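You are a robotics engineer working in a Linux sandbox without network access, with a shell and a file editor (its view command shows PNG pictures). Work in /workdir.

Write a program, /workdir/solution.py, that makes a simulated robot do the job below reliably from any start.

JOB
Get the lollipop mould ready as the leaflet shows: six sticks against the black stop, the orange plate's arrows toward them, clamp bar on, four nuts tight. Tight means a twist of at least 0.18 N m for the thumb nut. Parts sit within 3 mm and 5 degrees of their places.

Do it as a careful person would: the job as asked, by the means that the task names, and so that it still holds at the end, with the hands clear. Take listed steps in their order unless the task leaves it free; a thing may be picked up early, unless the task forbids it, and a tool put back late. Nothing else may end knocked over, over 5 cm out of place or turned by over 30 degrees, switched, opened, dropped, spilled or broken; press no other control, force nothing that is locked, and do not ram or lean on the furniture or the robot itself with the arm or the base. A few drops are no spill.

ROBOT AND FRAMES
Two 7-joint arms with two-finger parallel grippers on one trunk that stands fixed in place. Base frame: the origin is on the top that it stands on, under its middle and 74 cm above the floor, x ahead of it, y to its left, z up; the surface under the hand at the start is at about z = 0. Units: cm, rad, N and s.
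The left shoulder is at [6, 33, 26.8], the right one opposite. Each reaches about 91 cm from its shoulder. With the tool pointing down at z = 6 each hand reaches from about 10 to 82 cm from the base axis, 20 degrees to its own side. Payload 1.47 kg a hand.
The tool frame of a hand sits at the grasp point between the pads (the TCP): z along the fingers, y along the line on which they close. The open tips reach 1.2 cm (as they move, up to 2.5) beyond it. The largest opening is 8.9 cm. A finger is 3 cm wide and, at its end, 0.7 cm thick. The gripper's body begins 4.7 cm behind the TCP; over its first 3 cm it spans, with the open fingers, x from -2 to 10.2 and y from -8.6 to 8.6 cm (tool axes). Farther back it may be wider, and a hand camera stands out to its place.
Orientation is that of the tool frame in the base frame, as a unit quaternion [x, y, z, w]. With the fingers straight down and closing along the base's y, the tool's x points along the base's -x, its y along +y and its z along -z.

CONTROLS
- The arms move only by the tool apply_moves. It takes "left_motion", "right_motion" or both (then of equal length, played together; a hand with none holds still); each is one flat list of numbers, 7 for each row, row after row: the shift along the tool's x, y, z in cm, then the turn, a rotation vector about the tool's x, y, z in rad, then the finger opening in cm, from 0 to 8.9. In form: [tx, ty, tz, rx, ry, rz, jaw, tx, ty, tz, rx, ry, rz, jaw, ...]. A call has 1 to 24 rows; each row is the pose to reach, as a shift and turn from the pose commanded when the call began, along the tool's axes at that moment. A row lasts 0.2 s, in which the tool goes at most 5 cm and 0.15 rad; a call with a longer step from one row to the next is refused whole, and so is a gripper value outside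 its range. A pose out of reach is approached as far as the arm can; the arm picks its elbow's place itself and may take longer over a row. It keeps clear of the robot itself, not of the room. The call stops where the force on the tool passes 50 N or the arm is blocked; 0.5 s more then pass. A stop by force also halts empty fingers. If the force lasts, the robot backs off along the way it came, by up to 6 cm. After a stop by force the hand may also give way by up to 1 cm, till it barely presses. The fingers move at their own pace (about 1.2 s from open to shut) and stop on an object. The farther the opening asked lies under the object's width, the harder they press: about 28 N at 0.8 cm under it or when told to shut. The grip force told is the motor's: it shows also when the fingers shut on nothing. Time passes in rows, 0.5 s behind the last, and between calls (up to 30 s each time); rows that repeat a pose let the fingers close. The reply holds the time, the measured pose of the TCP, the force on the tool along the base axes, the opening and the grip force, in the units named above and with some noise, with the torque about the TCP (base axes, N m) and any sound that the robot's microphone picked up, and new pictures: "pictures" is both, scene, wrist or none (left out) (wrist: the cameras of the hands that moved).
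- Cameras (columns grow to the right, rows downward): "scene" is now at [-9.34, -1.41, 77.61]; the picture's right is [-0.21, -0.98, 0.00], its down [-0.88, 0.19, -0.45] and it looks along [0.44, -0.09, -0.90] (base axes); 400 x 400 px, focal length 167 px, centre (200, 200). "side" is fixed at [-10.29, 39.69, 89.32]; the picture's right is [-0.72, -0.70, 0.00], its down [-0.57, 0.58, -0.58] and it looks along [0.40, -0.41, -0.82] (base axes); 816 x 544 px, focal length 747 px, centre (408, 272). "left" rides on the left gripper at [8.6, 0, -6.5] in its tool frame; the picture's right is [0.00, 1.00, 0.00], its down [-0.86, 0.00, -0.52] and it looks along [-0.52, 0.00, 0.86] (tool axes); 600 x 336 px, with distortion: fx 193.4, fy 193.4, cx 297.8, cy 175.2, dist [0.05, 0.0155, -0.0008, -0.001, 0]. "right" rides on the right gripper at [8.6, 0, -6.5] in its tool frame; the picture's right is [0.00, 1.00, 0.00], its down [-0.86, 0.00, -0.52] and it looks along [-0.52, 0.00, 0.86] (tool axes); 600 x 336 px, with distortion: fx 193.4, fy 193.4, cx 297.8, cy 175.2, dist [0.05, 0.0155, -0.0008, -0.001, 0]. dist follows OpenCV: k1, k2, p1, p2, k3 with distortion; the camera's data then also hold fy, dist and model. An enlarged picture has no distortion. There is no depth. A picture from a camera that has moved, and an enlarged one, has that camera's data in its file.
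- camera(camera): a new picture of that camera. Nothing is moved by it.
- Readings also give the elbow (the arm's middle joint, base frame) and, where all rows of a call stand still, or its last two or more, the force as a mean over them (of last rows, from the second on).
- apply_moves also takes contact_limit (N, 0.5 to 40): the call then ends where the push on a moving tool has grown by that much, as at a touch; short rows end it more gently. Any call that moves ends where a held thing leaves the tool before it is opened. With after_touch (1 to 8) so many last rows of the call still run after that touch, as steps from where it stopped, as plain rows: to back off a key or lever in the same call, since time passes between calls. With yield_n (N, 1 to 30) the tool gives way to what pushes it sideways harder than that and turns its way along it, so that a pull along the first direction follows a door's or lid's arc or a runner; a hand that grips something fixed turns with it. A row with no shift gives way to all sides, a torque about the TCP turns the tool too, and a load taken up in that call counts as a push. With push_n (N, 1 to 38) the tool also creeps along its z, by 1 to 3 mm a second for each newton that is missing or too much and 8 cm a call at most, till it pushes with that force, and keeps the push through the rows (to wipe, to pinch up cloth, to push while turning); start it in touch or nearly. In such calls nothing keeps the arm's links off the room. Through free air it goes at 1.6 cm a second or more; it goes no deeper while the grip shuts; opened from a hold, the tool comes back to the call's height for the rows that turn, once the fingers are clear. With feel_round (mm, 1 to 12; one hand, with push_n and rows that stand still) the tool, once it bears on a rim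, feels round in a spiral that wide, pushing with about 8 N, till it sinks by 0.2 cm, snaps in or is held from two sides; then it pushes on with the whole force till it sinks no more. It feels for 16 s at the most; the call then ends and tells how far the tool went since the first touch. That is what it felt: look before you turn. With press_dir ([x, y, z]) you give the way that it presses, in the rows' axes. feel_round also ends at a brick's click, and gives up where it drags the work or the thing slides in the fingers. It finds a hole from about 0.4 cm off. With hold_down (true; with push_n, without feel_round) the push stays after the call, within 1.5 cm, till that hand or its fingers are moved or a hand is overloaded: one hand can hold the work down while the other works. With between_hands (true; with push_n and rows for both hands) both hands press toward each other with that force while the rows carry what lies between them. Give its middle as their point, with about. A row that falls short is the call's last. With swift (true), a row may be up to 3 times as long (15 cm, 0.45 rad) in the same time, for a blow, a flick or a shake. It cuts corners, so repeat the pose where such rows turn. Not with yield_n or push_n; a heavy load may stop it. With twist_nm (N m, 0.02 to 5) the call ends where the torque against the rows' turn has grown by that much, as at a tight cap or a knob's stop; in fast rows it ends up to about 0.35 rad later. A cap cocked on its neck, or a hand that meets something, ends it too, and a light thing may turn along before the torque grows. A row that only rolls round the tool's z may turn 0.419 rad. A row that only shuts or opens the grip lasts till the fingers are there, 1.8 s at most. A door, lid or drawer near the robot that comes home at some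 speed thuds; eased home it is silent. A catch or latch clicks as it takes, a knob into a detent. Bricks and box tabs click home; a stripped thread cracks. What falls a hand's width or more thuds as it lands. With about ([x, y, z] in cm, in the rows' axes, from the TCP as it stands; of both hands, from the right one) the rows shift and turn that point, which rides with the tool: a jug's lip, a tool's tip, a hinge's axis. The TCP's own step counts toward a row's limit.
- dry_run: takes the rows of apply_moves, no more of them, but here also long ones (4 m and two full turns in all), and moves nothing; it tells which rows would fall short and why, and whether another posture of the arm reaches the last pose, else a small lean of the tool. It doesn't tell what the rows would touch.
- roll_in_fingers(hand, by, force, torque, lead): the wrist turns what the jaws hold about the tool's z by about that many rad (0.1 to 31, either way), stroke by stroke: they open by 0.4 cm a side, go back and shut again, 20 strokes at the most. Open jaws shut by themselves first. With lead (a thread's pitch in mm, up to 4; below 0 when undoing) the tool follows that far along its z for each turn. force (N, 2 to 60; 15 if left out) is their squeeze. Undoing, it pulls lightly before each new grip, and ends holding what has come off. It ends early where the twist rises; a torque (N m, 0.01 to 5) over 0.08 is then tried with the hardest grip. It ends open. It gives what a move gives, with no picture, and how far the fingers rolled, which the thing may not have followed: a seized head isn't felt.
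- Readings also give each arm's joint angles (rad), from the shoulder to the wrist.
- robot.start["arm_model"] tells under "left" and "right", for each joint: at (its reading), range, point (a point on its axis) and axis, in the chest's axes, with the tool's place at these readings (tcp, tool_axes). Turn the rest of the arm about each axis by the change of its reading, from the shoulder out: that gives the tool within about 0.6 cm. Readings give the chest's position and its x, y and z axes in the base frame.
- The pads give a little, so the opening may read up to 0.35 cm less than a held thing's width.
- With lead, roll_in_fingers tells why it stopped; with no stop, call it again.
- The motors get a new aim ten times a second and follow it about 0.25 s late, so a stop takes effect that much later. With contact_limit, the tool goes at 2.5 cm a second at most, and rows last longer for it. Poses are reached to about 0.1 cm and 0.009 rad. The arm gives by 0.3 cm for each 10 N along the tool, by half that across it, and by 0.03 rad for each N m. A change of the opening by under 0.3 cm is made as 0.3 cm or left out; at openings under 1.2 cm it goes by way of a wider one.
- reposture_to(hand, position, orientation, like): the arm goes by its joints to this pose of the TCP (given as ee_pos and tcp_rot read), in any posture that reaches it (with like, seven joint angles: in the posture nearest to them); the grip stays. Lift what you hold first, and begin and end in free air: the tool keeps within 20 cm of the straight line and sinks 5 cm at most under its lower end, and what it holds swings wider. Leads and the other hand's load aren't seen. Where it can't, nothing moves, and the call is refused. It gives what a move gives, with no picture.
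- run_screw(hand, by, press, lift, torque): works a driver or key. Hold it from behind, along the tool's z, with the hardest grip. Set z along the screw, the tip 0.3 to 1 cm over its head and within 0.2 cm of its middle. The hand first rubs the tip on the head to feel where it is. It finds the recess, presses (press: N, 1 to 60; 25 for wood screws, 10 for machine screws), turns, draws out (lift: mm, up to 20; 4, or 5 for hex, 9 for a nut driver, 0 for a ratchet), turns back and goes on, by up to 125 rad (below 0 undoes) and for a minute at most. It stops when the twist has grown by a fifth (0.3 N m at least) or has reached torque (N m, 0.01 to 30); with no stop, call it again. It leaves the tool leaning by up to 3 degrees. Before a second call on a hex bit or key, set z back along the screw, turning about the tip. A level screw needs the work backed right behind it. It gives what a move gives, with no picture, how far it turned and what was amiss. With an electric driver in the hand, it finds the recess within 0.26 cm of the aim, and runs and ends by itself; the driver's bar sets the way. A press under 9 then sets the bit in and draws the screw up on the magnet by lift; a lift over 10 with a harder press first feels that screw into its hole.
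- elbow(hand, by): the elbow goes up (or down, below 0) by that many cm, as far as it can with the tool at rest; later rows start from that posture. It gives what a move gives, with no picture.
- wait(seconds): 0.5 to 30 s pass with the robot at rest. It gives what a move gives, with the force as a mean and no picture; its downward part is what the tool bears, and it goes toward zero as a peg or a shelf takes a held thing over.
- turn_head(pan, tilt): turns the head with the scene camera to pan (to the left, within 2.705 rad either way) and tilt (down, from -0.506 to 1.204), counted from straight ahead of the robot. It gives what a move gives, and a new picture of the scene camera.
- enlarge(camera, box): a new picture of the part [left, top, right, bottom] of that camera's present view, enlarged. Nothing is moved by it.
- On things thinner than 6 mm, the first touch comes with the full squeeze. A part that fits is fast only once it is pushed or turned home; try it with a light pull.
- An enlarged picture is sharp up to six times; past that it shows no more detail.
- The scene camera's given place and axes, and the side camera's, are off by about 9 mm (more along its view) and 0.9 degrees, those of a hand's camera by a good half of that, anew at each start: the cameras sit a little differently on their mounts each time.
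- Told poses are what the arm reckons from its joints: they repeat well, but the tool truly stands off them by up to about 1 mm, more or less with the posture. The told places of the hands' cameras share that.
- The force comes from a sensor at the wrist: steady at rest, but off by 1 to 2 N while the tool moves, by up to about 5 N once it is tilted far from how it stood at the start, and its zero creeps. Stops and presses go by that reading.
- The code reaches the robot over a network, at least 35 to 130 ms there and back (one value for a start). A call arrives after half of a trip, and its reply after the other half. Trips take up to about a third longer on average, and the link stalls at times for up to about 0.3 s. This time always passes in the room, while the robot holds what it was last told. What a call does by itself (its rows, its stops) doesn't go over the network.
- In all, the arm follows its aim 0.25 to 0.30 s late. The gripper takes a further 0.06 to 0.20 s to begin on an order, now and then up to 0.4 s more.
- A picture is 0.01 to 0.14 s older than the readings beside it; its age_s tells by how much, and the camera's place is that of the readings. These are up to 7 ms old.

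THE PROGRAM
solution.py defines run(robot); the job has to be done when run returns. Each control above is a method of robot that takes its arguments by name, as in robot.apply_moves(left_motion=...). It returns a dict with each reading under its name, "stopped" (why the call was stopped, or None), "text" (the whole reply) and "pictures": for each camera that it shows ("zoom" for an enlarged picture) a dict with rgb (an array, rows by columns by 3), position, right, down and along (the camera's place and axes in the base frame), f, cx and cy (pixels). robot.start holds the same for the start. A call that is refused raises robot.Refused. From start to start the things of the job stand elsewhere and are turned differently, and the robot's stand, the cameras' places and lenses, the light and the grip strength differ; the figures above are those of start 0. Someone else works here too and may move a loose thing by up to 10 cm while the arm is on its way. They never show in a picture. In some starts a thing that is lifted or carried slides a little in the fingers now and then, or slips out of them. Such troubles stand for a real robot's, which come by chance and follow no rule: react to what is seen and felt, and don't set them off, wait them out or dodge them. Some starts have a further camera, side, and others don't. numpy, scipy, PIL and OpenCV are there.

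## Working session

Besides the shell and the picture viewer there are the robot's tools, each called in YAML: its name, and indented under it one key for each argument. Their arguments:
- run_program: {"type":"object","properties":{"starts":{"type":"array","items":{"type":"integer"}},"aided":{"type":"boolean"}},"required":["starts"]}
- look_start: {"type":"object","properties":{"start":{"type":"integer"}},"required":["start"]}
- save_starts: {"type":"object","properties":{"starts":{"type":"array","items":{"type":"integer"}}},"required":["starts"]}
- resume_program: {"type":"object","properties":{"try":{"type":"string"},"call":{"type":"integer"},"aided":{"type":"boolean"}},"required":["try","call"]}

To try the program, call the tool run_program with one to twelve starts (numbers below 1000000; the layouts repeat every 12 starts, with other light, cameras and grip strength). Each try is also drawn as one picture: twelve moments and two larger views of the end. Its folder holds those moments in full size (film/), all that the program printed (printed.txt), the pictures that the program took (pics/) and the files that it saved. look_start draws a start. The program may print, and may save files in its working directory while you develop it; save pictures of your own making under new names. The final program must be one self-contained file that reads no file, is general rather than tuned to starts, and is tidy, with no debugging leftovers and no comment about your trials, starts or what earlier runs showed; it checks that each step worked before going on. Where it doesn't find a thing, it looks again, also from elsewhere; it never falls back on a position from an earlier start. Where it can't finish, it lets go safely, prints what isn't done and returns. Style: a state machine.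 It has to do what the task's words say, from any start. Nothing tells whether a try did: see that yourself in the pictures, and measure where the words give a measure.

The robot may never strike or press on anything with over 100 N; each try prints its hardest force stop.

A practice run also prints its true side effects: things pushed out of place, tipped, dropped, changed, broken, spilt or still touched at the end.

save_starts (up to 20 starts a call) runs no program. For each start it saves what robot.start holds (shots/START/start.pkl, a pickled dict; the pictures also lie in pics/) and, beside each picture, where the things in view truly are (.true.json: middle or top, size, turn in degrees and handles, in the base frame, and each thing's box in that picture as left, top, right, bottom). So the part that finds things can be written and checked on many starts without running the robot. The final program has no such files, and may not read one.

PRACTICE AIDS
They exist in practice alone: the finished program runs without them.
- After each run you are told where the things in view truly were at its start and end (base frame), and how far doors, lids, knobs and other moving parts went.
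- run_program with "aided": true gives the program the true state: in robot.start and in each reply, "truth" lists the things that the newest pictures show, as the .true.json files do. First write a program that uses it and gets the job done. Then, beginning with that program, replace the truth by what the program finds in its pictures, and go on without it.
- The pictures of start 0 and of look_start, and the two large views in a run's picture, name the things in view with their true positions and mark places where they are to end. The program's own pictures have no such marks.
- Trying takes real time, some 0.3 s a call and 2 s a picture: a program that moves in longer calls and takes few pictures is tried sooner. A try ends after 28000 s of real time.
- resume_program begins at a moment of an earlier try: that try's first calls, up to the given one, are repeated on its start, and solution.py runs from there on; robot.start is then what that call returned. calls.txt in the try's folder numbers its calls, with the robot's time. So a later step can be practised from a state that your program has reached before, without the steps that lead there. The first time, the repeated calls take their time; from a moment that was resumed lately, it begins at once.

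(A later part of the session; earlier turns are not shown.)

```bash
cd /workdir && cat dev/tr.sh dev/tb.sh; grep -n "== nut 2" runs/024_start65/trace.txt | head -40; awk '/== nut 2:find/{f=1} f' runs/024_start65/trace.txt | cut -c1-230 | head -120
```

```text
#!/bin/bash
# tr.sh run from-pattern nlines
sed -n "/$2/,\$p" /workdir/runs/$1/trace.txt | grep -v "dry_r every\|enlar" | awk '/fit stick/{ if(c++<2) print; next} {c=0; print}' | sed 's/ q\[[^]]*\]//; s/stopped in row \([0-9]*\) ([a-z]* hand):/STOP\1/; s/the force on the tool changed.*/force/; s/; the commanded.*//; s/ apply / /; s/ p-\?0.000 r-\?0.000//' | cut -c1-${4:-170} | head -${3:-40}
#!/bin/bash
# tb.sh run before after [width] : context round each TROUBLE
grep -v "dry_r every\|enlar" /workdir/runs/$1/trace.txt | sed 's/ q\[[^]]*\]//; s/stopped in row \([0-9]*\) ([a-z]* hand):/STOP\1/; s/the force on the tool changed.*/force/; s/; the commanded.*//; s/ apply / /; s/ p-\?0.000 r-\?0.000//; s/ T\[[^]]*\]//' | grep -B$2 -A$3 "${5:-TROUBLE}" | cut -c1-${4:-150}
552:== nut 2:find t=588 call=425
553:== nut 2:approach t=588 call=425
562:== nut 2:pick t=596 call=433
568:== nut 2:carry t=606 call=438
571:== nut 2:measure_grip t=608 call=440
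575:== nut 2:track_mould t=609 call=442
579:== nut 2:lower t=609 call=443
584:== nut 2:screw t=616 call=447
585:== nut 2:choose_sweep t=616 call=447
590:== nut 2:check_place t=621 call=450
655:== nut 2:inspect t=735 call=514
656:== nut 2:check_place t=735 call=514
663:== nut 2:recover t=739 call=519
664:== nut 2:screw t=739 call=519
665:== nut 2:choose_sweep t=739 call=519
670:== nut 2:check_place t=744 call=522
677:== nut 2:recover t=747 call=527
678:== nut 2:find t=747 call=527
679:== nut 2:approach t=747 call=527
688:== nut 2:pick t=755 call=535
694:== nut 2:recover t=762 call=539
697:== nut 2:find t=764 call=541
700:== nut 2:survey t=770 call=543
740:== nut 2:approach t=833 call=595
750:== nut 2:pick t=843 call=604
756:== nut 2:carry t=853 call=609
759:== nut 2:measure_grip t=856 call=611
763:== nut 2:track_mould t=857 call=613
767:== nut 2:lower t=857 call=614
777:== nut 2:recover t=882 call=622
778:== nut 2:carry t=882 call=622
782:== nut 2:measure_grip t=885 call=625
786:== nut 2:track_mould t=886 call=627
790:== nut 2:lower t=886 call=628
800:== nut 2:recover t=911 call=636
801:== nut 2:carry t=911 call=636
805:== nut 2:measure_grip t=913 call=639
809:== nut 2:track_mould t=914 call=641
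813:== nut 2:lower t=914 call=642
823:== nut 2:recover t=939 call=650
== nut 2:find t=588 call=425
== nut 2:approach t=588 call=425
426 589.5 apply L1 [22.7,7.26,11.97] y-115.9 l-0.00 w3.75 g0.1 F[0.8,0.2,0.5] T[-0.03,0.12,0.0] q[0.7,-0.4,0.3,2.8,0.2,0.8,2.0] 
427 592.6 repos L0 [6.58,14.55,11.99] y120.1 l-0.30 w3.75 g0.0 F[1.0,-0.1,0.4] T[0.0,0.14,0.04] q[0.9,-0.7,0.5,2.9,0.4,1.3,0.0] 
428 592.6 dry_r every row is in reach
430 593.9 enlar [237, 90, 363, 160] view88
431 595.0 apply L2 [2.21,12.07,12.01] y119.9 l-0.30 w3.75 g0.1 F[1.0,0.0,0.4] T[-0.02,0.12,0.03] q[1.0,-0.7,0.6,2.8,0.5,1.2,0.1] 
433 596.2 enlar [172, 89, 299, 160] view89
   # fit nut [88, 89] sup 0.99 [6.57, 14.82, -0.02] y30.0 p0.000 r-0.000 d [1.0, -0.1, 0.4, 0.0, 0.0, 0.0]
   # true ([0.02, -0.03, 0.05], -87.0)
== nut 2:pick t=596 call=433
434 597.6 apply L3 [6.78,14.56,8.64] y120.0 l-0.30 w3.75 g0.1 F[0.6,0.0,0.2] T[-0.01,0.08,0.02] q[0.9,-0.6,0.6,2.9,0.5,1.1,0.0] 
435 602.1 apply L19 [6.73,14.53,3.12] y120.0 l-0.30 w3.75 g0.1 F[0.9,0.1,0.6] T[-0.03,0.11,0.03] q[0.9,-0.4,0.7,3.0,0.5,0.8,0.0] 
436 603.5 apply L1 [6.73,14.53,3.11] y120.0 l-0.30 w2.61 g25.3 F[1.1,0.2,0.5] T[-0.02,0.12,0.04] q[0.9,-0.4,0.7,3.0,0.5,0.8,0.0] 
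437 605.0 apply L4 [6.71,14.59,4.63] y119.9 l-0.30 w2.61 g25.2 F[1.0,0.1,-0.2] T[-0.02,0.11,0.04] q[0.9,-0.5,0.6,3.0,0.5,0.9,0.0] 
438 605.9 apply L1 [6.68,14.61,8.63] y119.9 l-0.30 w2.61 g25.2 F[1.1,0.4,0.5] T[-0.09,0.13,0.06] q[0.9,-0.6,0.6,2.9,0.5,1.1,0.0] 
== nut 2:carry t=606 call=438
439 605.9 dry_r every row is in reach
440 608.3 apply L8 [13.21,-17.63,9.63] y125.6 l-0.30 w2.61 g25.5 F[0.8,-0.2,-0.3] T[0.02,0.1,0.03] q[0.9,0.6,0.6,1.7,-0.2,1.2,0.6] 
== nut 2:measure_grip t=608 call=440
442 609.4 enlar [248, 188, 354, 248] view90
   # fit nut [90] sup 1.00 [13.07, -17.33, 6.52] y35.6 p0.004 r-0.002 d [0.4, -0.1, 0.0, -0.0, -0.0, 0.0]
   # part in tool [0.62, -0.04, 3.06] y90.0 p0.296 r-0.000 true ([0.63, 0.06, 3.03], -81.0)
== nut 2:track_mould t=609 call=442
443 609.4 enlar [0, 0, 505, 283] view91
   # fit assembly [91] sup 0.85 [15.62, -3.94, -0.03] y5.7 p-0.004 r0.001 d [-0.5, -0.2, -0.9, -4.2, -1.2, 0.7]
   # grip [0.62, -0.04, 3.06] true ([0.63, 0.06, 3.03], -81.0)
== nut 2:lower t=609 call=443
444 611.1 apply L2 [13.15,-17.61,7.58] y125.6 l-0.30 w2.61 g25.1 F[0.9,0.0,-0.1] T[-0.01,0.1,0.03] q[0.9,0.6,0.6,1.7,-0.2,1.2,0.6] 
445 613.5 apply L10 [13.17,-17.59,6.67] y125.6 l-0.30 w2.61 g25.1 F[1.0,0.2,0.6] T[0.01,0.1,0.03] q[0.9,0.6,0.6,1.7,-0.2,1.1,0.6] stopped in row 9 (left hand): the force on the tool changed by as much as was asked; the commanded p
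446 614.6 apply L1 [13.17,-17.59,6.67] y125.6 l-0.30 w3.39 g0.1 F[1.0,0.2,0.4] T[-0.03,0.12,0.04] q[0.9,0.6,0.6,1.7,-0.2,1.1,0.6] 
447 615.7 apply L2 [13.17,-17.59,11.99] y125.6 l-0.30 w3.39 g0.1 F[0.9,0.2,0.1] T[-0.03,0.1,0.03] q[0.9,0.5,0.6,1.7,-0.2,1.2,0.6] 
== nut 2:screw t=616 call=447
== nut 2:choose_sweep t=616 call=447
   # sweep left [-3.14  3.14]
448 617.2 apply L1 [13.18,-17.63,12.02] y125.6 l-0.30 w3.81 g0.0 F[1.1,0.1,0.5] T[-0.04,0.13,0.04] q[0.9,0.5,0.6,1.7,-0.2,1.3,0.6] 
449 619.3 repos L0 [23.68,5.58,24.84] y-140.0 l-0.00 w3.81 g0.1 F[1.3,0.4,0.5] T[-0.05,0.18,0.0] q[1.0,-0.5,-0.0,2.5,-0.0,1.2,1.7] 
450 621.4 repos L0 [13.08,-17.37,11.99] y-89.9 l0.00 w3.81 g0.0 F[1.1,0.1,0.6] T[-0.02,0.17,-0.01] q[2.0,0.3,-0.6,2.0,0.2,0.9,2.8] 
== nut 2:check_place t=621 call=450
452 622.5 enlar [211, 123, 387, 222] view92
453 623.7 apply L2 [18.02,-17.38,12.06] y-90.2 l-0.00 w3.81 g0.1 F[1.2,0.1,0.6] T[-0.01,0.16,-0.01] q[1.9,0.3,-0.6,2.0,0.3,0.9,2.7] 
455 624.9 enlar [148, 124, 324, 222] view93
   # fit nut [92, 93] sup 0.94 [12.98, -17.39, 3.62] y35.7 p0.000 r0.000 d [-0.7, -0.1, 0.2, 0.0, -0.0, 0.0]
   # true ([-0.06, -0.03, 0.05], -81.0)
456 626.4 apply L3 [12.98,-17.4,7.98] y-90.0 l-0.00 w3.81 g0.2 F[1.0,0.4,0.7] T[-0.06,0.14,0.0] q[2.0,0.4,-0.6,2.1,0.3,0.8,2.8] 
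457 628.2 apply L6 [12.99,-17.39,6.35] y-90.0 l0.00 w3.81 g0.0 F[0.9,0.2,0.8] T[-0.03,0.13,0.0] q[1.9,0.4,-0.5,2.1,0.3,0.7,2.8] 
458 628.2 dry_r every row is in reach
459 629.7 apply L1 [12.98,-17.39,6.36] y-90.0 l-0.00 w3.48 g0.1 F[0.9,0.2,0.7] T[-0.04,0.13,0.0] q[1.9,0.4,-0.5,2.1,0.3,0.7,2.8] 
460 631.2 apply L1 [13.01,-17.4,6.36] y-90.0 l-0.00 w2.55 g27.2 F[1.9,0.3,0.9] T[-0.05,0.11,-0.02] q[1.9,0.4,-0.5,2.1,0.3,0.7,2.8] 
461 633.5 apply L8 [13.0,-17.34,6.3] y89.8 l0.00 w2.55 g27.0 F[2.0,0.6,0.7] T[-0.02,0.17,-0.03] q[1.4,0.4,-0.0,2.1,0.0,0.7,-0.1] 
462 634.7 apply L1 [12.96,-17.36,6.31] y89.8 l0.00 w3.51 g0.0 F[1.0,0.3,0.7] T[-0.06,0.15,-0.01] q[1.4,0.4,-0.0,2.1,0.0,0.7,-0.1] 
463 637.0 apply L8 [12.97,-17.32,6.34] y-89.6 l-0.00 w3.51 g0.1 F[1.1,0.0,0.9] T[0.0,0.16,-0.01] q[2.0,0.4,-0.5,2.1,0.3,0.7,2.8] 
464 638.7 apply L1 [13.02,-17.32,6.34] y-89.8 l-0.00 w2.55 g27.3 F[3.3,0.0,0.9] T[-0.02,0.09,-0.01] q[2.0,0.4,-0.5,2.1,0.3,0.7,2.8] 
465 640.9 apply L8 [13.0,-17.37,6.28] y90.0 l0.00 w2.52 g26.7 F[2.7,0.9,0.7] T[-0.06,0.14,-0.01] q[1.4,0.4,0.0,2.1,-0.0,0.7,-0.1] 
466 642.2 apply L1 [12.95,-17.39,6.28] y90.2 l0.00 w3.51 g0.0 F[1.1,0.2,0.8] T[-0.04,0.16,-0.01] q[1.4,0.4,0.0,2.1,-0.0,0.7,-0.1] 
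467 644.5 apply L8 [12.94,-17.39,6.31] y-89.8 l-0.00 w3.51 g0.0 F[1.1,0.1,0.7] T[-0.02,0.16,-0.02] q[1.9,0.4,-0.5,2.1,0.3,0.7,2.8] 
468 645.9 apply L1 [13.02,-17.38,6.36] y-89.9 l-0.00 w2.52 g26.9 F[2.6,0.1,1.0] T[-0.07,0.16,-0.02] q[1.9,0.4,-0.5,2.1,0.3,0.7,2.8] 
469 648.2 apply L8 [13.02,-17.36,6.28] y90.0 l0.00 w2.52 g26.8 F[1.6,0.4,0.6] T[-0.05,0.1,-0.02] q[1.4,0.4,-0.0,2.1,0.0,0.7,-0.1] 
470 649.2 apply L1 [12.98,-17.38,6.29] y90.0 l0.00 w3.51 g0.1 F[1.0,0.3,0.8] T[-0.06,0.14,-0.01] q[1.4,0.4,-0.0,2.1,0.0,0.7,-0.1] 
471 651.6 apply L8 [12.96,-17.4,6.22] y-89.9 l0.00 w3.51 g0.0 F[0.7,0.7,0.9] T[-0.11,0.09,-0.01] q[2.0,0.4,-0.5,2.1,0.3,0.7,2.8] 
472 653.1 apply L1 [13.01,-17.39,6.21] y-89.8 l-0.00 w2.52 g26.7 F[1.3,0.7,0.7] T[-0.09,0.1,0.0] q[2.0,0.4,-0.5,2.1,0.3,0.7,2.8] 
473 656.1 apply L8 [12.99,-17.35,6.14] y89.8 l0.00 w2.52 g26.7 F[1.5,-0.4,0.6] T[-0.06,0.14,-0.03] q[1.4,0.4,0.0,2.1,-0.0,0.7,-0.1] 
474 658.2 apply L1 [12.99,-17.4,6.18] y89.8 l0.00 w3.51 g0.1 F[1.0,0.3,0.8] T[-0.05,0.14,-0.01] q[1.4,0.4,0.0,2.1,-0.0,0.7,-0.1] 
475 660.6 apply L8 [12.88,-17.34,6.21] y-89.8 l-0.00 w3.51 g0.0 F[0.4,0.5,0.5] T[-0.09,0.08,-0.01] q[2.0,0.4,-0.6,2.1,0.3,0.7,2.8] 
476 661.8 apply L1 [13.02,-17.36,6.23] y-89.8 l-0.00 w2.52 g27.1 F[1.7,0.1,0.7] T[-0.05,0.11,-0.02] q[2.0,0.4,-0.6,2.1,0.3,0.7,2.8] 
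477 664.1 apply L8 [13.0,-17.41,6.15] y90.0 l-0.00 w2.52 g26.7 F[2.8,0.4,0.5] T[-0.14,0.18,-0.04] q[1.4,0.4,0.0,2.1,-0.0,0.7,-0.1] 
478 665.4 apply L1 [13.0,-17.41,6.15] y90.2 l0.00 w3.51 g0.0 F[1.1,0.2,0.6] T[-0.06,0.17,-0.01] q[1.4,0.4,0.0,2.1,-0.0,0.7,-0.1] 
479 667.6 apply L8 [12.9,-17.39,6.14] y-89.7 l-0.00 w3.51 g0.1 F[0.4,0.4,0.4] T[-0.07,0.08,-0.01] q[1.9,0.4,-0.5,2.1,0.3,0.7,2.8] 
480 668.9 apply L1 [13.0,-17.39,6.14] y-89.8 l-0.00 w2.52 g26.4 F[3.0,0.3,0.7] T[-0.06,0.08,-0.01] q[1.9,0.4,-0.5,2.1,0.3,0.7,2.8] 
481 671.2 apply L8 [13.01,-17.35,6.03] y89.8 l0.00 w2.52 g27.2 F[2.0,0.6,0.5] T[-0.04,0.14,-0.01] q[1.4,0.4,0.0,2.1,-0.0,0.7,-0.1] 
482 672.2 apply L1 [13.0,-17.36,6.04] y89.8 l0.00 w3.51 g0.0 F[1.0,0.4,0.5] T[-0.06,0.15,-0.01] q[1.4,0.4,0.0,2.1,-0.0,0.7,-0.1] 
483 674.5 apply L8 [12.99,-17.34,6.05] y-89.8 l-0.00 w3.51 g0.1 F[1.0,0.3,0.7] T[-0.05,0.15,-0.02] q[1.9,0.4,-0.5,2.1,0.3,0.7,2.8] 
484 675.8 apply L1 [13.02,-17.35,6.04] y-89.8 l-0.00 w2.52 g27.0 F[2.1,0.3,0.6] T[-0.07,0.14,-0.01] q[1.9,0.4,-0.5,2.1,0.3,0.7,2.8] 
485 678.1 apply L8 [13.01,-17.4,5.98] y89.8 l0.00 w2.52 g26.3 F[3.4,-0.3,0.3] T[-0.05,0.18,0.01] q[1.4,0.4,-0.0,2.1,-0.0,0.7,-0.1] 
486 679.4 apply L1 [13.0,-17.4,6.0] y90.3 l0.00 w3.51 g0.0 F[1.0,0.4,0.6] T[-0.05,0.15,-0.01] q[1.4,0.4,-0.0,2.1,0.0,0.7,-0.1] 
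487 681.8 apply L8 [12.91,-17.4,6.06] y-90.0 l-0.00 w3.51 g0.1 F[0.8,0.1,0.5] T[-0.02,0.12,-0.01] q[2.0,0.4,-0.5,2.1,0.3,0.7,2.8] 
488 683.0 apply L1 [13.0,-17.4,6.03] y-90.0 l-0.00 w2.52 g26.5 F[3.4,-0.1,0.8] T[-0.06,0.09,0.0] q[2.0,0.4,-0.5,2.1,0.3,0.7,2.8] 
489 685.4 apply L8 [13.01,-17.38,5.96] y89.8 l0.00 w2.52 g27.0 F[1.6,0.5,0.7] T[-0.05,0.12,0.02] q[1.4,0.4,0.0,2.1,-0.0,0.7,-0.1] 
490 686.4 apply L1 [13.01,-17.39,5.97] y89.8 l0.00 w3.51 g0.0 F[0.9,0.3,0.5] T[-0.04,0.13,-0.01] q[1.4,0.4,0.0,2.1,-0.0,0.7,-0.1] 
491 688.7 apply L8 [13.05,-17.38,6.01] y-89.7 l-0.00 w3.51 g0.2 F[1.3,0.2,0.7] T[-0.03,0.18,-0.02] q[1.9,0.4,-0.5,2.1,0.3,0.7,2.8] 
492 690.2 apply L1 [13.02,-17.37,6.01] y-89.8 l-0.00 w2.52 g26.9 F[1.0,0.1,0.7] T[-0.03,0.08,-0.02] q[1.9,0.4,-0.5,2.1,0.3,0.7,2.8] 
493 692.4 apply L8 [13.0,-17.42,5.94] y89.7 l0.00 w2.52 g27.2 F[2.6,0.8,1.1] T[-0.14,0.14,0.0] q[1.4,0.4,0.0,2.1,-0.0,0.7,-0.1] 
494 693.7 apply L1 [13.01,-17.42,5.94] y90.1 l0.00 w3.51 g0.1 F[0.8,0.3,0.7] T[-0.05,0.1,-0.01] q[1.4,0.4,0.0,2.1,-0.0,0.7,-0.1] 
495 696.0 apply L8 [13.06,-17.37,5.96] y-90.0 l-0.00 w3.51 g0.1 F[0.9,0.2,0.5] T[-0.03,0.13,-0.01] q[1.9,0.4,-0.5,2.1,0.3,0.7,2.8] 
496 697.2 apply L1 [13.02,-17.36,5.96] y-90.2 l-0.00 w2.52 g27.1 F[0.9,0.4,0.8] T[-0.04,0.12,-0.02] q[1.9,0.4,-0.5,2.1,0.3,0.7,2.8] 
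497 699.5 apply L8 [13.0,-17.42,5.9] y89.8 l-0.00 w2.52 g26.5 F[3.1,-0.2,0.8] T[0.02,0.11,-0.03] q[1.4,0.4,0.0,2.1,-0.0,0.7,-0.1] 
498 700.5 apply L1 [12.99,-17.42,5.89] y89.8 l-0.00 w3.51 g0.0 F[0.9,0.4,0.7] T[-0.05,0.13,-0.01] q[1.4,0.4,0.0,2.1,-0.0,0.7,-0.1] 
499 702.9 apply L8 [12.94,-17.36,5.92] y-89.6 l0.00 w3.51 g0.1 F[0.8,0.3,0.8] T[-0.06,0.12,-0.01] q[2.0,0.4,-0.5,2.1,0.3,0.7,2.8] 
500 704.2 apply L1 [12.99,-17.36,5.93] y-89.7 l-0.00 w2.52 g27.1 F[2.5,0.4,1.2] T[-0.06,0.2,0.01] q[2.0,0.4,-0.5,2.1,0.3,0.7,2.8] 
501 706.4 apply L8 [13.0,-17.4,5.85] y90.0 l0.00 w2.52 g26.9 F[2.4,0.1,0.8] T[-0.03,0.1,-0.04] q[1.4,0.4,0.0,2.1,-0.0,0.7,-0.1] 
502 707.7 apply L1 [13.0,-17.4,5.85] y90.0 l0.00 w3.51 g0.1 F[0.8,0.3,0.7] T[-0.05,0.11,-0.01] q[1.4,0.4,0.0,2.1,-0.0,0.7,-0.1] 
503 710.0 apply L8 [13.05,-17.34,5.87] y-89.6 l-0.00 w3.51 g0.0 F[1.0,0.5,0.6] T[-0.08,0.14,-0.01] q[1.9,0.4,-0.5,2.1,0.3,0.7,2.8] 
504 711.4 apply L1 [13.01,-17.35,5.86] y-89.7 l-0.00 w2.52 g27.2 F[0.9,0.4,0.7] T[-0.07,0.16,-0.01] q[1.9,0.4,-0.5,2.1,0.3,0.7,2.8] 
505 713.7 apply L8 [13.0,-17.4,5.79] y90.4 l0.00 w2.52 g26.6 F[2.3,0.1,0.8] T[-0.03,0.13,0.02] q[1.4,0.4,0.0,2.1,-0.0,0.7,-0.1] 
506 715.0 apply L1 [12.99,-17.4,5.78] y90.3 l0.00 w3.51 g0.0 F[0.7,0.3,0.7] T[-0.05,0.11,-0.01] q[1.4,0.4,0.0,2.1,-0.0,0.7,-0.1] 
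507 717.2 apply L8 [12.95,-17.31,5.8] y-89.7 l-0.00 w3.51 g0.1 F[1.1,0.1,0.8] T[-0.02,0.15,0.0] q[1.9,0.4,-0.5,2.1,0.3,0.7,2.8] 
508 718.9 apply L1 [12.99,-17.31,5.8] y-90.3 l-0.00 w2.52 g27.0 F[2.6,0.3,0.9] T[-0.04,0.11,0.01] q[1.9,0.4,-0.5,2.1,0.3,0.7,2.8] 
509 720.0 apply L8 [12.98,-17.41,5.81] y-109.5 l0.00 w2.52 g27.3 F[2.3,-0.8,0.6] T[-0.1,0.17,-0.11] q[1.9,0.4,-0.4,2.1,0.3,0.7,2.5] stopped in row 3 (left hand): the torque grew by the amount asked; the commanded pose is now the m
510 722.9 apply L11 [13.0,-17.36,5.8] y-120.8 l-0.00 w2.52 g27.2 F[1.4,0.6,1.0] T[-0.08,0.13,-0.05] q[1.8,0.4,-0.4,2.1,0.2,0.7,2.3] stopped in row 6 (left hand): the torque grew by the amount asked; the commanded pose is now the m
511 727.7 apply L17 [13.04,-17.36,5.66] y-166.0 l-0.00 w2.61 g27.4 F[1.7,-1.6,-2.0] T[-0.06,0.1,0.11] q[1.7,0.4,-0.3,2.1,0.2,0.7,1.6] 
512 731.8 apply L17 [12.9,-17.54,5.73] y148.0 l0.00 w2.52 g27.0 F[-0.8,-4.8,-4.1] T[-0.13,0.14,0.16] q[1.5,0.4,-0.1,2.1,0.1,0.7,0.8] 
513 734.0 apply L1 [12.91,-17.58,5.63] y147.8 l0.00 w3.51 g0.0 F[0.7,0.3,0.7] T[-0.04,0.12,-0.01] q[1.5,0.4,-0.1,2.1,0.1,0.7,0.8] 
514 735.1 apply L2 [13.01,-17.33,11.97] y148.0 l0.00 w3.51 g0.0 F[1.0,0.2,0.7] T[-0.03,0.16,-0.02] q[1.5,0.3,-0.1,2.1,0.0,0.8,0.9] 
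== nut 2:inspect t=735 call=514
== nut 2:check_place t=735 call=514
516 736.2 enlar [222, 126, 383, 216] view94
517 737.5 apply L2 [15.66,-13.13,11.99] y147.8 l0.00 w3.51 g0.0 F[1.0,0.3,1.0] T[-0.04,0.15,-0.01] q[1.5,0.1,-0.1,2.2,0.0,0.8,0.8] 
519 738.6 enlar [283, 125, 445, 216] view95
   # fit nut [94, 95] sup 0.85 [12.25, -17.15, 2.95] y35.7 p0.000 r-0.000 d [-4.5, 6.2, -0.5, 0.0, 0.0, 0.0]
   # TROUBLE check_place it does not sit right
   # TROUBLE inspect it does not sit right
== nut 2:recover t=739 call=519
== nut 2:screw t=739 call=519
== nut 2:choose_sweep t=739 call=519
   # sweep left [-3.14  3.14]
520 739.7 apply L1 [15.66,-13.12,11.97] y148.0 l0.00 w3.81 g0.0 F[1.1,0.2,0.8] T[-0.03,0.16,-0.01] q[1.5,0.1,-0.1,2.2,0.0,0.8,0.8] 
521 739.7 dry_r every row is in reach
522 743.7 apply L16 [13.06,-17.33,12.03] y-90.1 l-0.00 w3.81 g0.0 F[1.0,0.2,0.7] T[-0.02,0.16,-0.01] q[1.7,0.3,-0.3,2.0,0.1,0.8,2.9] 
== nut 2:check_place t=744 call=522
524 744.8 enlar [211, 124, 386, 222] view96
```

```bash
cd /workdir && for s in 60 65 66; do echo start $s; grep -A5 "torque grew" runs/024_start$s/trace.txt | grep -v "==\|enlar\|--" | awk '!seen[$0]++' | sed 's/ q\[[^]]*\]//; s/stopped in row \([0-9]*\) ([a-z]* hand):/STOP\1/; s/; the commanded.*//; s/the torque grew.*//' | cut -c1-150 | head -24; done
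```

```text
start 60
402 542.8 apply L13 [22.48,4.83,5.83] y74.2 l0.00 w2.55 g21.4 F[-0.1,0.6,0.1] T[-0.04,-0.01,0.01] STOP12 
403 547.1 apply L11 [22.51,4.85,5.83] y51.0 l0.00 w2.52 g22.3 F[-0.2,1.2,1.2] T[-0.09,-0.05,-0.16] STOP10 
404 551.0 apply L15 [22.49,4.82,5.83] y10.7 l0.00 w2.55 g21.6 F[-1.7,-0.8,0.6] T[-0.1,0.0,0.27] 
405 552.2 apply L1 [22.49,4.83,5.82] y10.1 l0.00 w3.48 g0.0 F[-0.4,0.6,0.4] T[-0.1,-0.05,0.03] 
406 555.5 apply L13 [22.51,4.81,5.83] y-69.9 l-0.00 w3.48 g0.1 F[-0.8,0.5,0.5] T[-0.1,-0.12,0.04] 
407 556.4 apply L1 [22.41,4.84,5.75] y-70.0 l-0.00 w3.48 g0.0 F[-0.2,0.4,0.7] T[-0.08,-0.03,0.04] 
408 557.6 apply L1 [22.43,4.87,5.83] y-70.0 l-0.00 w2.55 g22.0 F[0.8,1.3,1.0] T[-0.02,-0.09,0.04] 
500 703.0 apply L8 [15.34,-21.57,5.73] y-102.0 l-0.00 w2.52 g21.5 F[-2.3,0.1,-0.1] T[-0.11,-0.03,0.0] STOP3 
501 707.5 apply L11 [15.34,-21.56,5.72] y-127.7 l-0.00 w2.52 g21.9 F[-0.2,1.0,0.7] T[-0.15,-0.14,-0.11] STOP11 
502 711.7 apply L17 [15.42,-21.56,5.66] y-172.9 l0.00 w2.55 g22.0 F[0.6,-1.2,0.6] T[-0.06,-0.09,0.21] 
503 716.5 apply L17 [15.29,-21.56,5.65] y141.0 l-0.00 w2.55 g21.9 F[-1.2,1.6,0.4] T[-0.2,-0.08,0.08] 
504 718.6 apply L1 [15.31,-21.6,5.69] y141.0 l-0.00 w3.45 g0.1 F[-0.4,0.7,0.6] T[-0.11,-0.05,0.03] 
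505 719.7 apply L2 [15.26,-21.5,11.98] y141.0 l0.00 w3.45 g0.2 F[-1.0,0.7,0.3] T[-0.11,-0.14,0.04] 
575 836.8 apply L13 [23.18,-21.31,5.77] y75.0 l-0.00 w2.52 g22.3 F[-0.6,2.8,1.1] T[0.0,-0.11,-0.06] STOP12 
576 840.5 apply L11 [23.17,-21.35,5.73] y59.8 l-0.00 w2.52 g21.6 F[0.0,2.2,0.4] T[-0.07,-0.15,-0.1] STOP7 
577 844.6 apply L17 [23.21,-21.35,5.65] y14.6 l-0.00 w2.6 g22.0 F[-0.1,-1.5,0.6] T[0.0,-0.19,0.19] 
578 847.2 apply L6 [23.17,-21.36,5.66] y-0.2 l-0.00 w2.52 g22.0 F[-0.5,-1.8,0.4] T[-0.08,-0.21,0.14] 
579 849.1 apply L1 [23.18,-21.35,5.75] y-0.2 l-0.00 w3.52 g0.1 F[-1.4,0.5,0.2] T[-0.08,-0.2,0.04] 
580 852.4 apply L13 [23.17,-21.33,5.73] y-80.0 l0.00 w3.52 g0.1 F[-1.3,1.0,0.0] T[-0.17,-0.18,0.04] 
581 853.3 apply L1 [23.11,-21.34,5.72] y-79.6 l0.00 w3.52 g0.0 F[-1.2,0.5,0.7] T[-0.08,-0.17,0.03] 
654 975.6 apply L13 [14.64,4.59,5.71] y66.8 l0.00 w2.6 g22.0 F[-0.9,-0.6,-0.3] T[-0.05,-0.23,-0.11] STOP12 
655 980.5 apply L11 [14.64,4.63,5.67] y38.6 l-0.00 w2.6 g22.0 F[-0.5,0.2,-0.1] T[-0.21,-0.34,0.07] 
656 983.0 apply L11 [14.68,4.64,5.69] y17.5 l-0.00 w2.52 g21.8 F[-1.8,1.8,0.0] T[-0.02,-0.24,-0.07] STOP10 
657 985.9 apply L7 [14.74,4.66,5.64] y0.5 l-0.00 w2.55 g21.8 F[-1.6,1.5,2.7] T[-0.04,-0.23,0.09] 
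start 65
411 563.8 apply L13 [18.18,9.44,5.67] y63.8 l-0.00 w2.52 g27.4 F[0.3,-0.1,0.5] T[0.03,0.16,-0.11] STOP12 
412 567.4 apply L11 [18.17,9.45,5.66] y48.1 l-0.00 w2.52 g26.4 F[1.0,-0.2,0.5] T[0.05,0.13,-0.03] STOP7 
413 570.8 apply L14 [18.22,9.48,5.62] y10.6 l-0.00 w2.55 g27.3 F[1.0,0.6,0.8] T[-0.08,0.13,0.21] 
414 572.1 apply L1 [18.2,9.47,5.59] y10.0 l-0.00 w3.45 g0.0 F[0.9,0.1,0.6] T[-0.02,0.13,-0.01] 
415 575.4 apply L13 [18.16,9.5,5.59] y-69.6 l0.00 w3.45 g0.0 F[1.1,-0.1,0.6] T[0.01,0.15,-0.01] 
416 576.2 apply L1 [18.18,9.37,5.7] y-69.9 l0.01 w3.45 g0.2 F[0.7,0.0,0.5] T[0.0,0.1,-0.02] 
417 577.7 apply L1 [18.21,9.36,5.71] y-69.9 l0.01 w2.52 g27.3 F[1.9,0.8,1.4] T[0.03,0.09,0.04] 
509 720.0 apply L8 [12.98,-17.41,5.81] y-109.5 l0.00 w2.52 g27.3 F[2.3,-0.8,0.6] T[-0.1,0.17,-0.11] STOP3 
510 722.9 apply L11 [13.0,-17.36,5.8] y-120.8 l-0.00 w2.52 g27.2 F[1.4,0.6,1.0] T[-0.08,0.13,-0.05] STOP6 
511 727.7 apply L17 [13.04,-17.36,5.66] y-166.0 l-0.00 w2.61 g27.4 F[1.7,-1.6,-2.0] T[-0.06,0.1,0.11] 
512 731.8 apply L17 [12.9,-17.54,5.73] y148.0 l0.00 w2.52 g27.0 F[-0.8,-4.8,-4.1] T[-0.13,0.14,0.16] 
513 734.0 apply L1 [12.91,-17.58,5.63] y147.8 l0.00 w3.51 g0.0 F[0.7,0.3,0.7] T[-0.04,0.12,-0.01] 
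514 735.1 apply L2 [13.01,-17.33,11.97] y148.0 l0.00 w3.51 g0.0 F[1.0,0.2,0.7] T[-0.03,0.16,-0.02] 
start 66
391 516.9 apply L13 [28.66,4.71,5.7] y76.7 l-0.00 w2.52 g28.4 F[-0.9,-1.4,-0.4] T[-0.02,-0.06,-0.14] STOP12 
392 519.2 apply L11 [28.67,4.74,5.68] y67.7 l0.00 w2.52 g27.8 F[0.0,0.3,-0.1] T[-0.06,-0.01,-0.07] STOP5 
393 523.2 apply L17 [28.73,4.76,5.63] y22.5 l0.00 w2.59 g27.7 F[0.4,-0.5,-0.3] T[0.07,-0.06,0.18] 
394 524.2 apply L1 [28.66,4.73,5.65] y21.9 l0.00 w3.48 g0.0 F[-0.3,0.1,-0.5] T[-0.01,-0.05,0.01] 
395 527.4 apply L13 [28.67,4.77,5.63] y-59.8 l0.00 w3.48 g0.1 F[0.3,-0.1,-0.3] T[0.02,0.06,0.01] 
396 528.2 apply L1 [28.62,4.68,5.75] y-60.0 l0.00 w3.48 g0.0 F[0.3,0.1,-0.1] T[-0.03,0.04,0.01] 
397 529.5 apply L1 [28.72,4.65,5.76] y-60.0 l0.00 w2.55 g28.0 F[-0.1,-0.3,0.2] T[-0.02,0.03,-0.02] 
469 650.6 apply L13 [23.22,-22.09,5.65] y65.0 l-0.00 w2.52 g27.6 F[0.2,0.0,0.2] T[-0.05,0.08,-0.09] STOP12 
470 653.7 apply L11 [23.21,-22.09,5.65] y50.4 l-0.00 w2.52 g27.9 F[0.3,-0.2,0.2] T[0.03,0.01,-0.09] STOP7 
471 657.7 apply L17 [23.23,-22.06,5.6] y5.3 l-0.00 w2.59 g27.9 F[-0.1,0.5,0.1] T[-0.1,0.0,0.24] 
472 658.9 apply L1 [23.23,-22.06,5.6] y4.7 l-0.00 w3.44 g0.1 F[0.0,0.2,0.0] T[-0.02,0.0,0.01] 
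473 662.1 apply L13 [23.21,-22.1,5.73] y-79.9 l-0.00 w3.48 g0.0 F[-0.1,0.2,0.1] T[-0.02,-0.03,0.01] 
474 662.9 apply L1 [23.23,-22.09,5.72] y-79.6 l0.00 w3.44 g0.0 F[-0.1,-0.4,-0.1] T[0.07,-0.01,0.01] 
475 664.1 apply L1 [23.24,-22.14,5.76] y-79.6 l-0.00 w2.55 g27.8 F[1.7,-2.0,-0.1] T[-0.07,-0.08,0.03] 
548 786.1 apply L13 [30.98,-21.31,5.69] y77.7 l0.00 w2.52 g27.8 F[-0.1,0.2,0.2] T[-0.02,0.11,-0.2] STOP12 
549 791.1 apply L11 [30.99,-21.35,5.64] y49.4 l0.00 w2.59 g28.1 F[0.7,-1.8,0.2] T[-0.02,-0.02,0.17] 
550 792.1 apply L11 [30.99,-21.35,5.64] y48.2 l0.00 w2.59 g27.6 F[-0.4,1.9,0.4] T[0.1,0.03,-0.18] STOP2 
551 795.5 apply L14 [31.01,-21.37,5.6] y10.4 l0.00 w2.52 g28.2 F[0.5,-0.6,0.4] T[-0.04,-0.02,0.07] 
552 796.7 apply L1 [31.01,-21.36,5.59] y10.4 l0.00 w3.51 g0.1 F[0.0,-0.3,0.1] T[0.04,0.01,0.0] 
553 800.0 apply L13 [31.0,-21.39,5.61] y-70.0 l0.00 w3.51 g0.0 F[0.6,-0.1,0.5] T[0.0,0.09,0.01] 
554 800.9 apply L1 [30.98,-21.35,5.74] y-69.6 l-0.00 w3.51 g0.0 F[0.1,-0.1,0.1] T[0.02,0.02,0.0] 
555 802.1 apply L1 [30.98,-21.36,5.74] y-69.6 l-0.00 w2.59 g27.7 F[0.4,-0.4,0.2] T[0.06,0.12,0.04] 
626 922.1 apply L13 [20.92,4.06,5.71] y18.4 l0.01 w2.52 g27.6 F[0.1,-1.0,0.2] T[0.09,-0.01,-0.12] STOP13 
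627 923.3 apply L1 [20.92,4.06,5.71] y18.5 l0.00 w3.51 g0.0 F[0.2,-0.2,0.2] T[0.04,0.04,0.01] 
```

```bash
cd /workdir && dev/tb.sh 024_start61 8 8; echo; dev/tb.sh 024_start67 8 6; echo; dev/tb.sh 024_start62 5 5 | head -20
```

```text
296 347.6 R1 [22.04,-39.0,3.91] y-107.9 l0.70 w1.8 g21.7 F[1.0,-0.4,-1.6] 
297 349.0 R4 [22.06,-38.96,5.43] y-107.9 l0.70 w1.8 g22.0 F[0.4,-0.4,-2.8] 
298 349.8 R1 [21.98,-38.93,8.58] y-107.9 l0.70 w1.8 g21.9 F[0.5,-0.9,-2.4] 
== clamp bar:measure_grip t=350 call=298
   # fit clamp bar [66] sup 0.98 [22.13, -38.53, 6.11] y161.8 p-0.003 r-0.002 d [0.2, 0.6, -0.0, 0.0, -0.0, -4.9]
   # part in tool [-1.26, -0.02, 2.17] y90.4 p-0.644 r0.003 true ([-1.22, -0.06, 2.15], -108.0)
== clamp bar:carry t=351 call=300
301 352.0 R1 [22.03,-38.93,12.07] y-107.9 l0.70 w0.95 g0.1 F[0.8,-0.8,-1.3] STOP1 the held thing left the tool
   # TROUBLE carry the right hand was stopped on its way
== clamp bar:recover t=352 call=301
302 353.2 R1 [22.03,-38.93,12.07] y-107.9 l0.70 w2.36 g0.2 F[0.7,-0.8,-1.4] 
== clamp bar:find t=353 call=302
== clamp bar:survey t=353 call=302
303 355.0 R1 [22.03,-38.93,12.06] y-107.9 l0.70 w8.87 g0.1 F[0.6,-0.8,-1.3] 
304 358.5 repos R0 [19.93,-3.66,19.76] y-10.2 l0.40 w8.87 g0.1 F[0.7,-0.4,0.8] 
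307 360.5 R2 [20.84,1.19,19.73] y-10.2 l0.40 w8.87 g0.0 F[0.6,-0.5,1.2] 
310 363.9 repos R0 [29.99,-42.05,26.99] y-28.8 l0.40 w8.87 g0.1 F[0.8,-0.4,0.6] 

   # fit clamp bar [67] sup 0.68 [21.29, -10.53, 5.91] y-172.2 p0.003 r0.003 d [0.4, 0.0, -0.0, 0.0, 0.0, -2.7]
   # part in tool [-4.0, -0.01, 2.68] y90.1 true ([-4.07, 0.0, 3.44], 98.0)
== clamp bar:track_mould t=381 call=307
   # fit assembly [68] sup 0.86 [25.23, -9.83, 0.1] y7.8 d [0.6, 1.1, -0.1, -0.1, -0.0, 0.1]
   # grip [-4.0, -0.01, 2.68] true ([-4.07, 0.0, 3.44], 98.0)
== clamp bar:lower t=381 call=308
309 382.8 R2 [20.78,-6.42,7.17] y-82.1 l-0.01 w1.79 g18.7 F[0.3,-0.8,-1.1] 
310 384.4 R13 [20.91,-6.36,6.09] y-82.1 l-0.00 w0.96 g0.1 F[0.1,-0.1,-0.3] STOP6 the held thing left the tool
   # TROUBLE lower it slipped out of the fingers
== clamp bar:recover t=384 call=310
311 385.6 R1 [20.91,-6.36,6.07] y-82.1 l-0.00 w2.37 g0.0 F[0.2,-0.1,0.1] 
312 386.8 R2 [20.89,-6.39,12.0] y-82.1 l-0.00 w2.37 g0.0 F[0.1,-0.5,-0.1] 
== clamp bar:find t=387 call=312
== clamp bar:survey t=387 call=312
313 388.6 R1 [20.9,-6.4,11.97] y-82.1 l-0.00 w8.9 g0.0 F[0.3,-0.4,-0.3] 

44 60.8 L1 [37.88,24.64,3.87] y-156.5 l0.01 w0.48 g18.4 F[-0.2,0.0,0.3] 
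45 62.2 L4 [37.9,24.65,5.41] y-156.5 l0.01 w0.48 g17.9 F[-0.1,-0.1,0.1] 
46 63.0 L1 [37.84,24.57,8.61] y-156.5 l0.01 w0.24 g0.9 F[-0.3,0.2,0.0] 
== stick 1:carry t=63 call=46
48 63.8 L13 [38.11,22.54,8.64] y-158.2 l0.01 w0.0 g16.1 F[-0.2,0.1,-0.1] STOP1 the held thing left the tool
   # TROUBLE carry the left hand was stopped on its way
== stick 1:recover t=64 call=48
49 65.0 L1 [38.14,22.51,8.65] y-158.3 l0.01 w1.39 g0.1 F[-0.5,0.0,0.1] 
50 65.8 L1 [38.08,22.53,11.98] y-158.3 l0.01 w1.39 g0.1 F[-0.1,0.0,0.0] 
== stick 1:find t=66 call=50
== stick 1:survey t=66 call=50
--
722 1009.1 R2 [24.07,9.91,27.02] y80.2 l0.40 w8.87 g0.0 F[0.0,-0.4,-0.6] 
725 1014.6 repos R0 [37.91,-26.18,24.83] y-174.5 l-0.01 w8.87 g0.0 F[0.4,0.0,-0.3] 
726 1018.4 repos R0 [31.99,-49.95,27.03] y-80.3 l0.40 w8.87 g0.1 F[0.2,-0.2,-0.6] 
730 1020.6 R2 [26.03,-44.06,26.96] y-80.4 l0.40 w8.87 g0.1 F[0.2,-0.1,-1.0] 
   # found []
   # TROUBLE find no such part is in sight
== nut 4:recover t=1022 call=732
== nut 4:find t=1022 call=732
```

```bash
cd /workdir && dev/tb.sh 024_start67 6 4 170 REFUSED; echo; dev/tr.sh 024_start61 "^310 " 40 150
```

```text
333 411.5 R4 [21.2,-6.34,6.4] y-82.4 l-0.01 w1.89 g20.1 F[0.5,-0.2,-1.2] 
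334 412.4 R1 [21.19,-6.36,8.58] y-82.4 l-0.01 w1.89 g20.1 F[0.6,-0.3,-1.0] 
== clamp bar:measure_grip t=412 call=334
   # fit clamp bar [73] sup 0.82 [21.27, -10.25, 5.91] y-172.6 p-0.026 r0.177 d [-0.4, -0.7, -0.9, -30.6, 0.0, 0.4]
   # part in tool [-3.87, 0.04, 2.71] y90.0 p0.031 r0.000 true ([-4.02, 0.04, 2.66], 98.0)
== clamp bar:carry t=414 call=336
REFUSED apply_moves row 1 steps farther than a row can; nothing moved
== clamp bar:recover t=414 call=337
== clamp bar:carry t=414 call=337
REFUSED apply_moves row 1 steps farther than a row can; nothing moved
== clamp bar:recover t=414 call=338
== clamp bar:put_back t=414 call=338
339 417.7 R14 [21.19,-6.32,4.87] y-82.7 l-0.03 w1.82 g19.8 F[0.3,-0.6,0.5] STOP14 force
340 418.8 R1 [21.16,-6.42,4.89] y-82.1 l-0.03 w2.27 g0.2 F[0.5,-0.2,0.0] 

310 363.9 repos R0 [29.99,-42.05,26.99] y-28.8 l0.40 w8.87 g0.1 F[0.8,-0.4,0.6] T[0.04,0.09,0.0] 
314 366.1 R2 [23.96,-36.01,27.01] y-28.6 l0.39 w8.87 g0.1 F[0.8,-0.6,1.4] T[0.04,0.04,0.0] 
   # found ['[21.41, -38.38, 1.36] y-16.3']
== clamp bar:approach t=367 call=316
317 369.3 R1 [24.0,-35.99,26.99] y-28.6 l0.40 w5.0 g0.0 F[0.6,-0.4,1.1] T[0.03,0.02,0.0] 
318 371.7 repos R0 [21.31,-38.86,11.95] y-106.3 l0.70 w5.0 g0.2 F[0.7,-0.7,-1.3] T[0.2,0.05,0.09] 
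322 373.8 R2 [26.05,-40.22,11.96] y-106.0 l0.70 w5.0 g0.2 F[0.8,-0.7,-1.1] T[0.18,0.05,0.1] 
   # fit clamp bar [71, 72] sup 0.83 [21.34, -38.44, 1.57] y163.7 d [0.5, 0.8, 2.1, 0.0, 0.0, -0.1]
   # true ([-0.02, -0.15, -0.12], -106.0)
== clamp bar:pick t=375 call=324
325 376.2 R3 [21.21,-38.9,8.65] y-106.3 l0.70 w3.01 g0.1 F[0.3,-0.7,-1.8] T[0.24,-0.01,0.05] 
326 379.9 R16 [21.22,-38.92,4.03] y-106.2 l0.70 w3.01 g0.2 F[0.4,-0.6,-1.8] T[0.23,0.01,0.06] 
327 381.3 R1 [21.22,-38.92,4.03] y-106.2 l0.70 w1.8 g26.8 F[0.1,-0.5,-1.7] T[0.23,-0.01,0.05] 
328 382.7 R4 [21.19,-38.84,5.55] y-106.2 l0.70 w1.8 g27.5 F[0.5,-0.5,-2.0] T[0.15,0.04,0.06] 
329 383.6 R1 [21.17,-38.91,8.63] y-106.2 l0.70 w1.8 g26.8 F[0.4,-1.0,-2.6] T[0.26,0.02,0.07] 
== clamp bar:measure_grip t=384 call=329
   # fit clamp bar [73] sup 0.99 [21.25, -38.5, 6.15] y163.6 p0.002 r-0.001 d [0.2, 1.0, -0.0, 0.0, -0.0, -2.7]
   # part in tool [-1.28, -0.02, 2.13] y90.2 p-0.644 r0.002 true ([-1.25, -0.03, 2.42], -106.0)
== clamp bar:carry t=385 call=331
332 385.5 R1 [21.15,-38.87,12.04] y-106.1 l0.70 w1.8 g26.8 F[0.7,-0.9,-2.5] T[0.23,0.05,0.1] 
333 389.1 repos R0 [39.95,-14.52,48.81] y-140.8 l0.46 w1.8 g26.5 F[0.4,0.2,-2.2] T[0.06,0.02,0.02] 
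334 394.0 repos R0 [14.76,-2.38,11.98] y79.9 l0.70 w1.8 g27.1 F[-0.4,-0.6,-0.1] T[0.17,-0.06,0.02] 
335 394.8 R1 [14.75,-2.51,8.54] y79.8 l0.71 w1.8 g26.4 F[-0.2,-0.9,0.0] T[0.2,-0.04,-0.01] 
== clamp bar:measure_grip t=395 call=335
   # fit clamp bar [74] sup 0.95 [14.72, -2.68, 6.11] y-10.5 p-0.005 r-0.007 d [0.3, 2.1, -0.0, 0.0, 0.0, -3.1]
   # part in tool [-1.45, -0.05, 1.99] y90.4 p-0.644 r0.004 true ([-1.35, -0.01, 2.55], 80.0)
== clamp bar:track_mould t=396 call=337
   # fit assembly [75] sup 0.91 [18.56, -3.54, -0.01] y-10.4 d [0.4, -0.3, -0.2, 0.4, 0.4, -2.3]
   # grip [-1.45, -0.05, 1.99] true ([-1.35, -0.01, 2.55], 80.0)
== clamp bar:lower t=396 call=338
339 397.0 R2 [14.66,-2.66,7.01] y79.9 l0.70 w1.8 g26.1 F[-0.1,-0.4,-0.5] T[0.11,-0.02,-0.01] 
340 398.3 R13 [14.67,-2.66,6.71] y80.0 l0.70 w1.8 g26.4 F[-0.4,-0.1,1.4] T[0.07,-0.07,0.06] STOP4 force
341 401.9 R15 [14.65,-2.62,6.71] y80.0 l0.70 w1.8 g26.8 F[0.2,0.6,3.8] T[0.1,-0.03,0.0] 
342 405.5 R15 [14.68,-2.63,6.71] y79.9 l0.70 w1.8 g26.4 F[-1.3,-0.7,4.9] T[0.09,-0.02,0.01] 
343 409.1 R15 [14.63,-2.51,6.68] y80.1 l0.70 w1.8 g26.5 F[-0.8,2.0,3.5] T[0.19,-0.05,0.06] 
344 412.7 R15 [14.68,-2.46,6.58] y80.0 l0.69 w1.8 g26.5 F[0.8,3.7,2.1] T[0.3,-0.06,0.0] 
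345 416.2 R15 [14.7,-2.45,6.2] y79.9 l0.69 w1.8 g26.7 F[0.4,4.2,-0.6] T[0.18,-0.12,0.01] 
346 419.8 R15 [14.7,-2.5,5.45] y80.0 l0.69 w1.8 g26.4 F[0.3,3.1,1.1] T[0.38,-0.09,0.02] 
347 421.2 R1 [14.7,-2.5,5.42] y80.1 l0.69 w2.32 g0.1 F[-0.1,-0.5,0.6] T[0.13,-0.03,-0.01] 
348 422.2 R2 [14.64,-2.7,11.97] y80.1 l0.70 w2.32 g0.1 F[-0.8,0.1,0.9] T[0.09,-0.09,0.06] 
```

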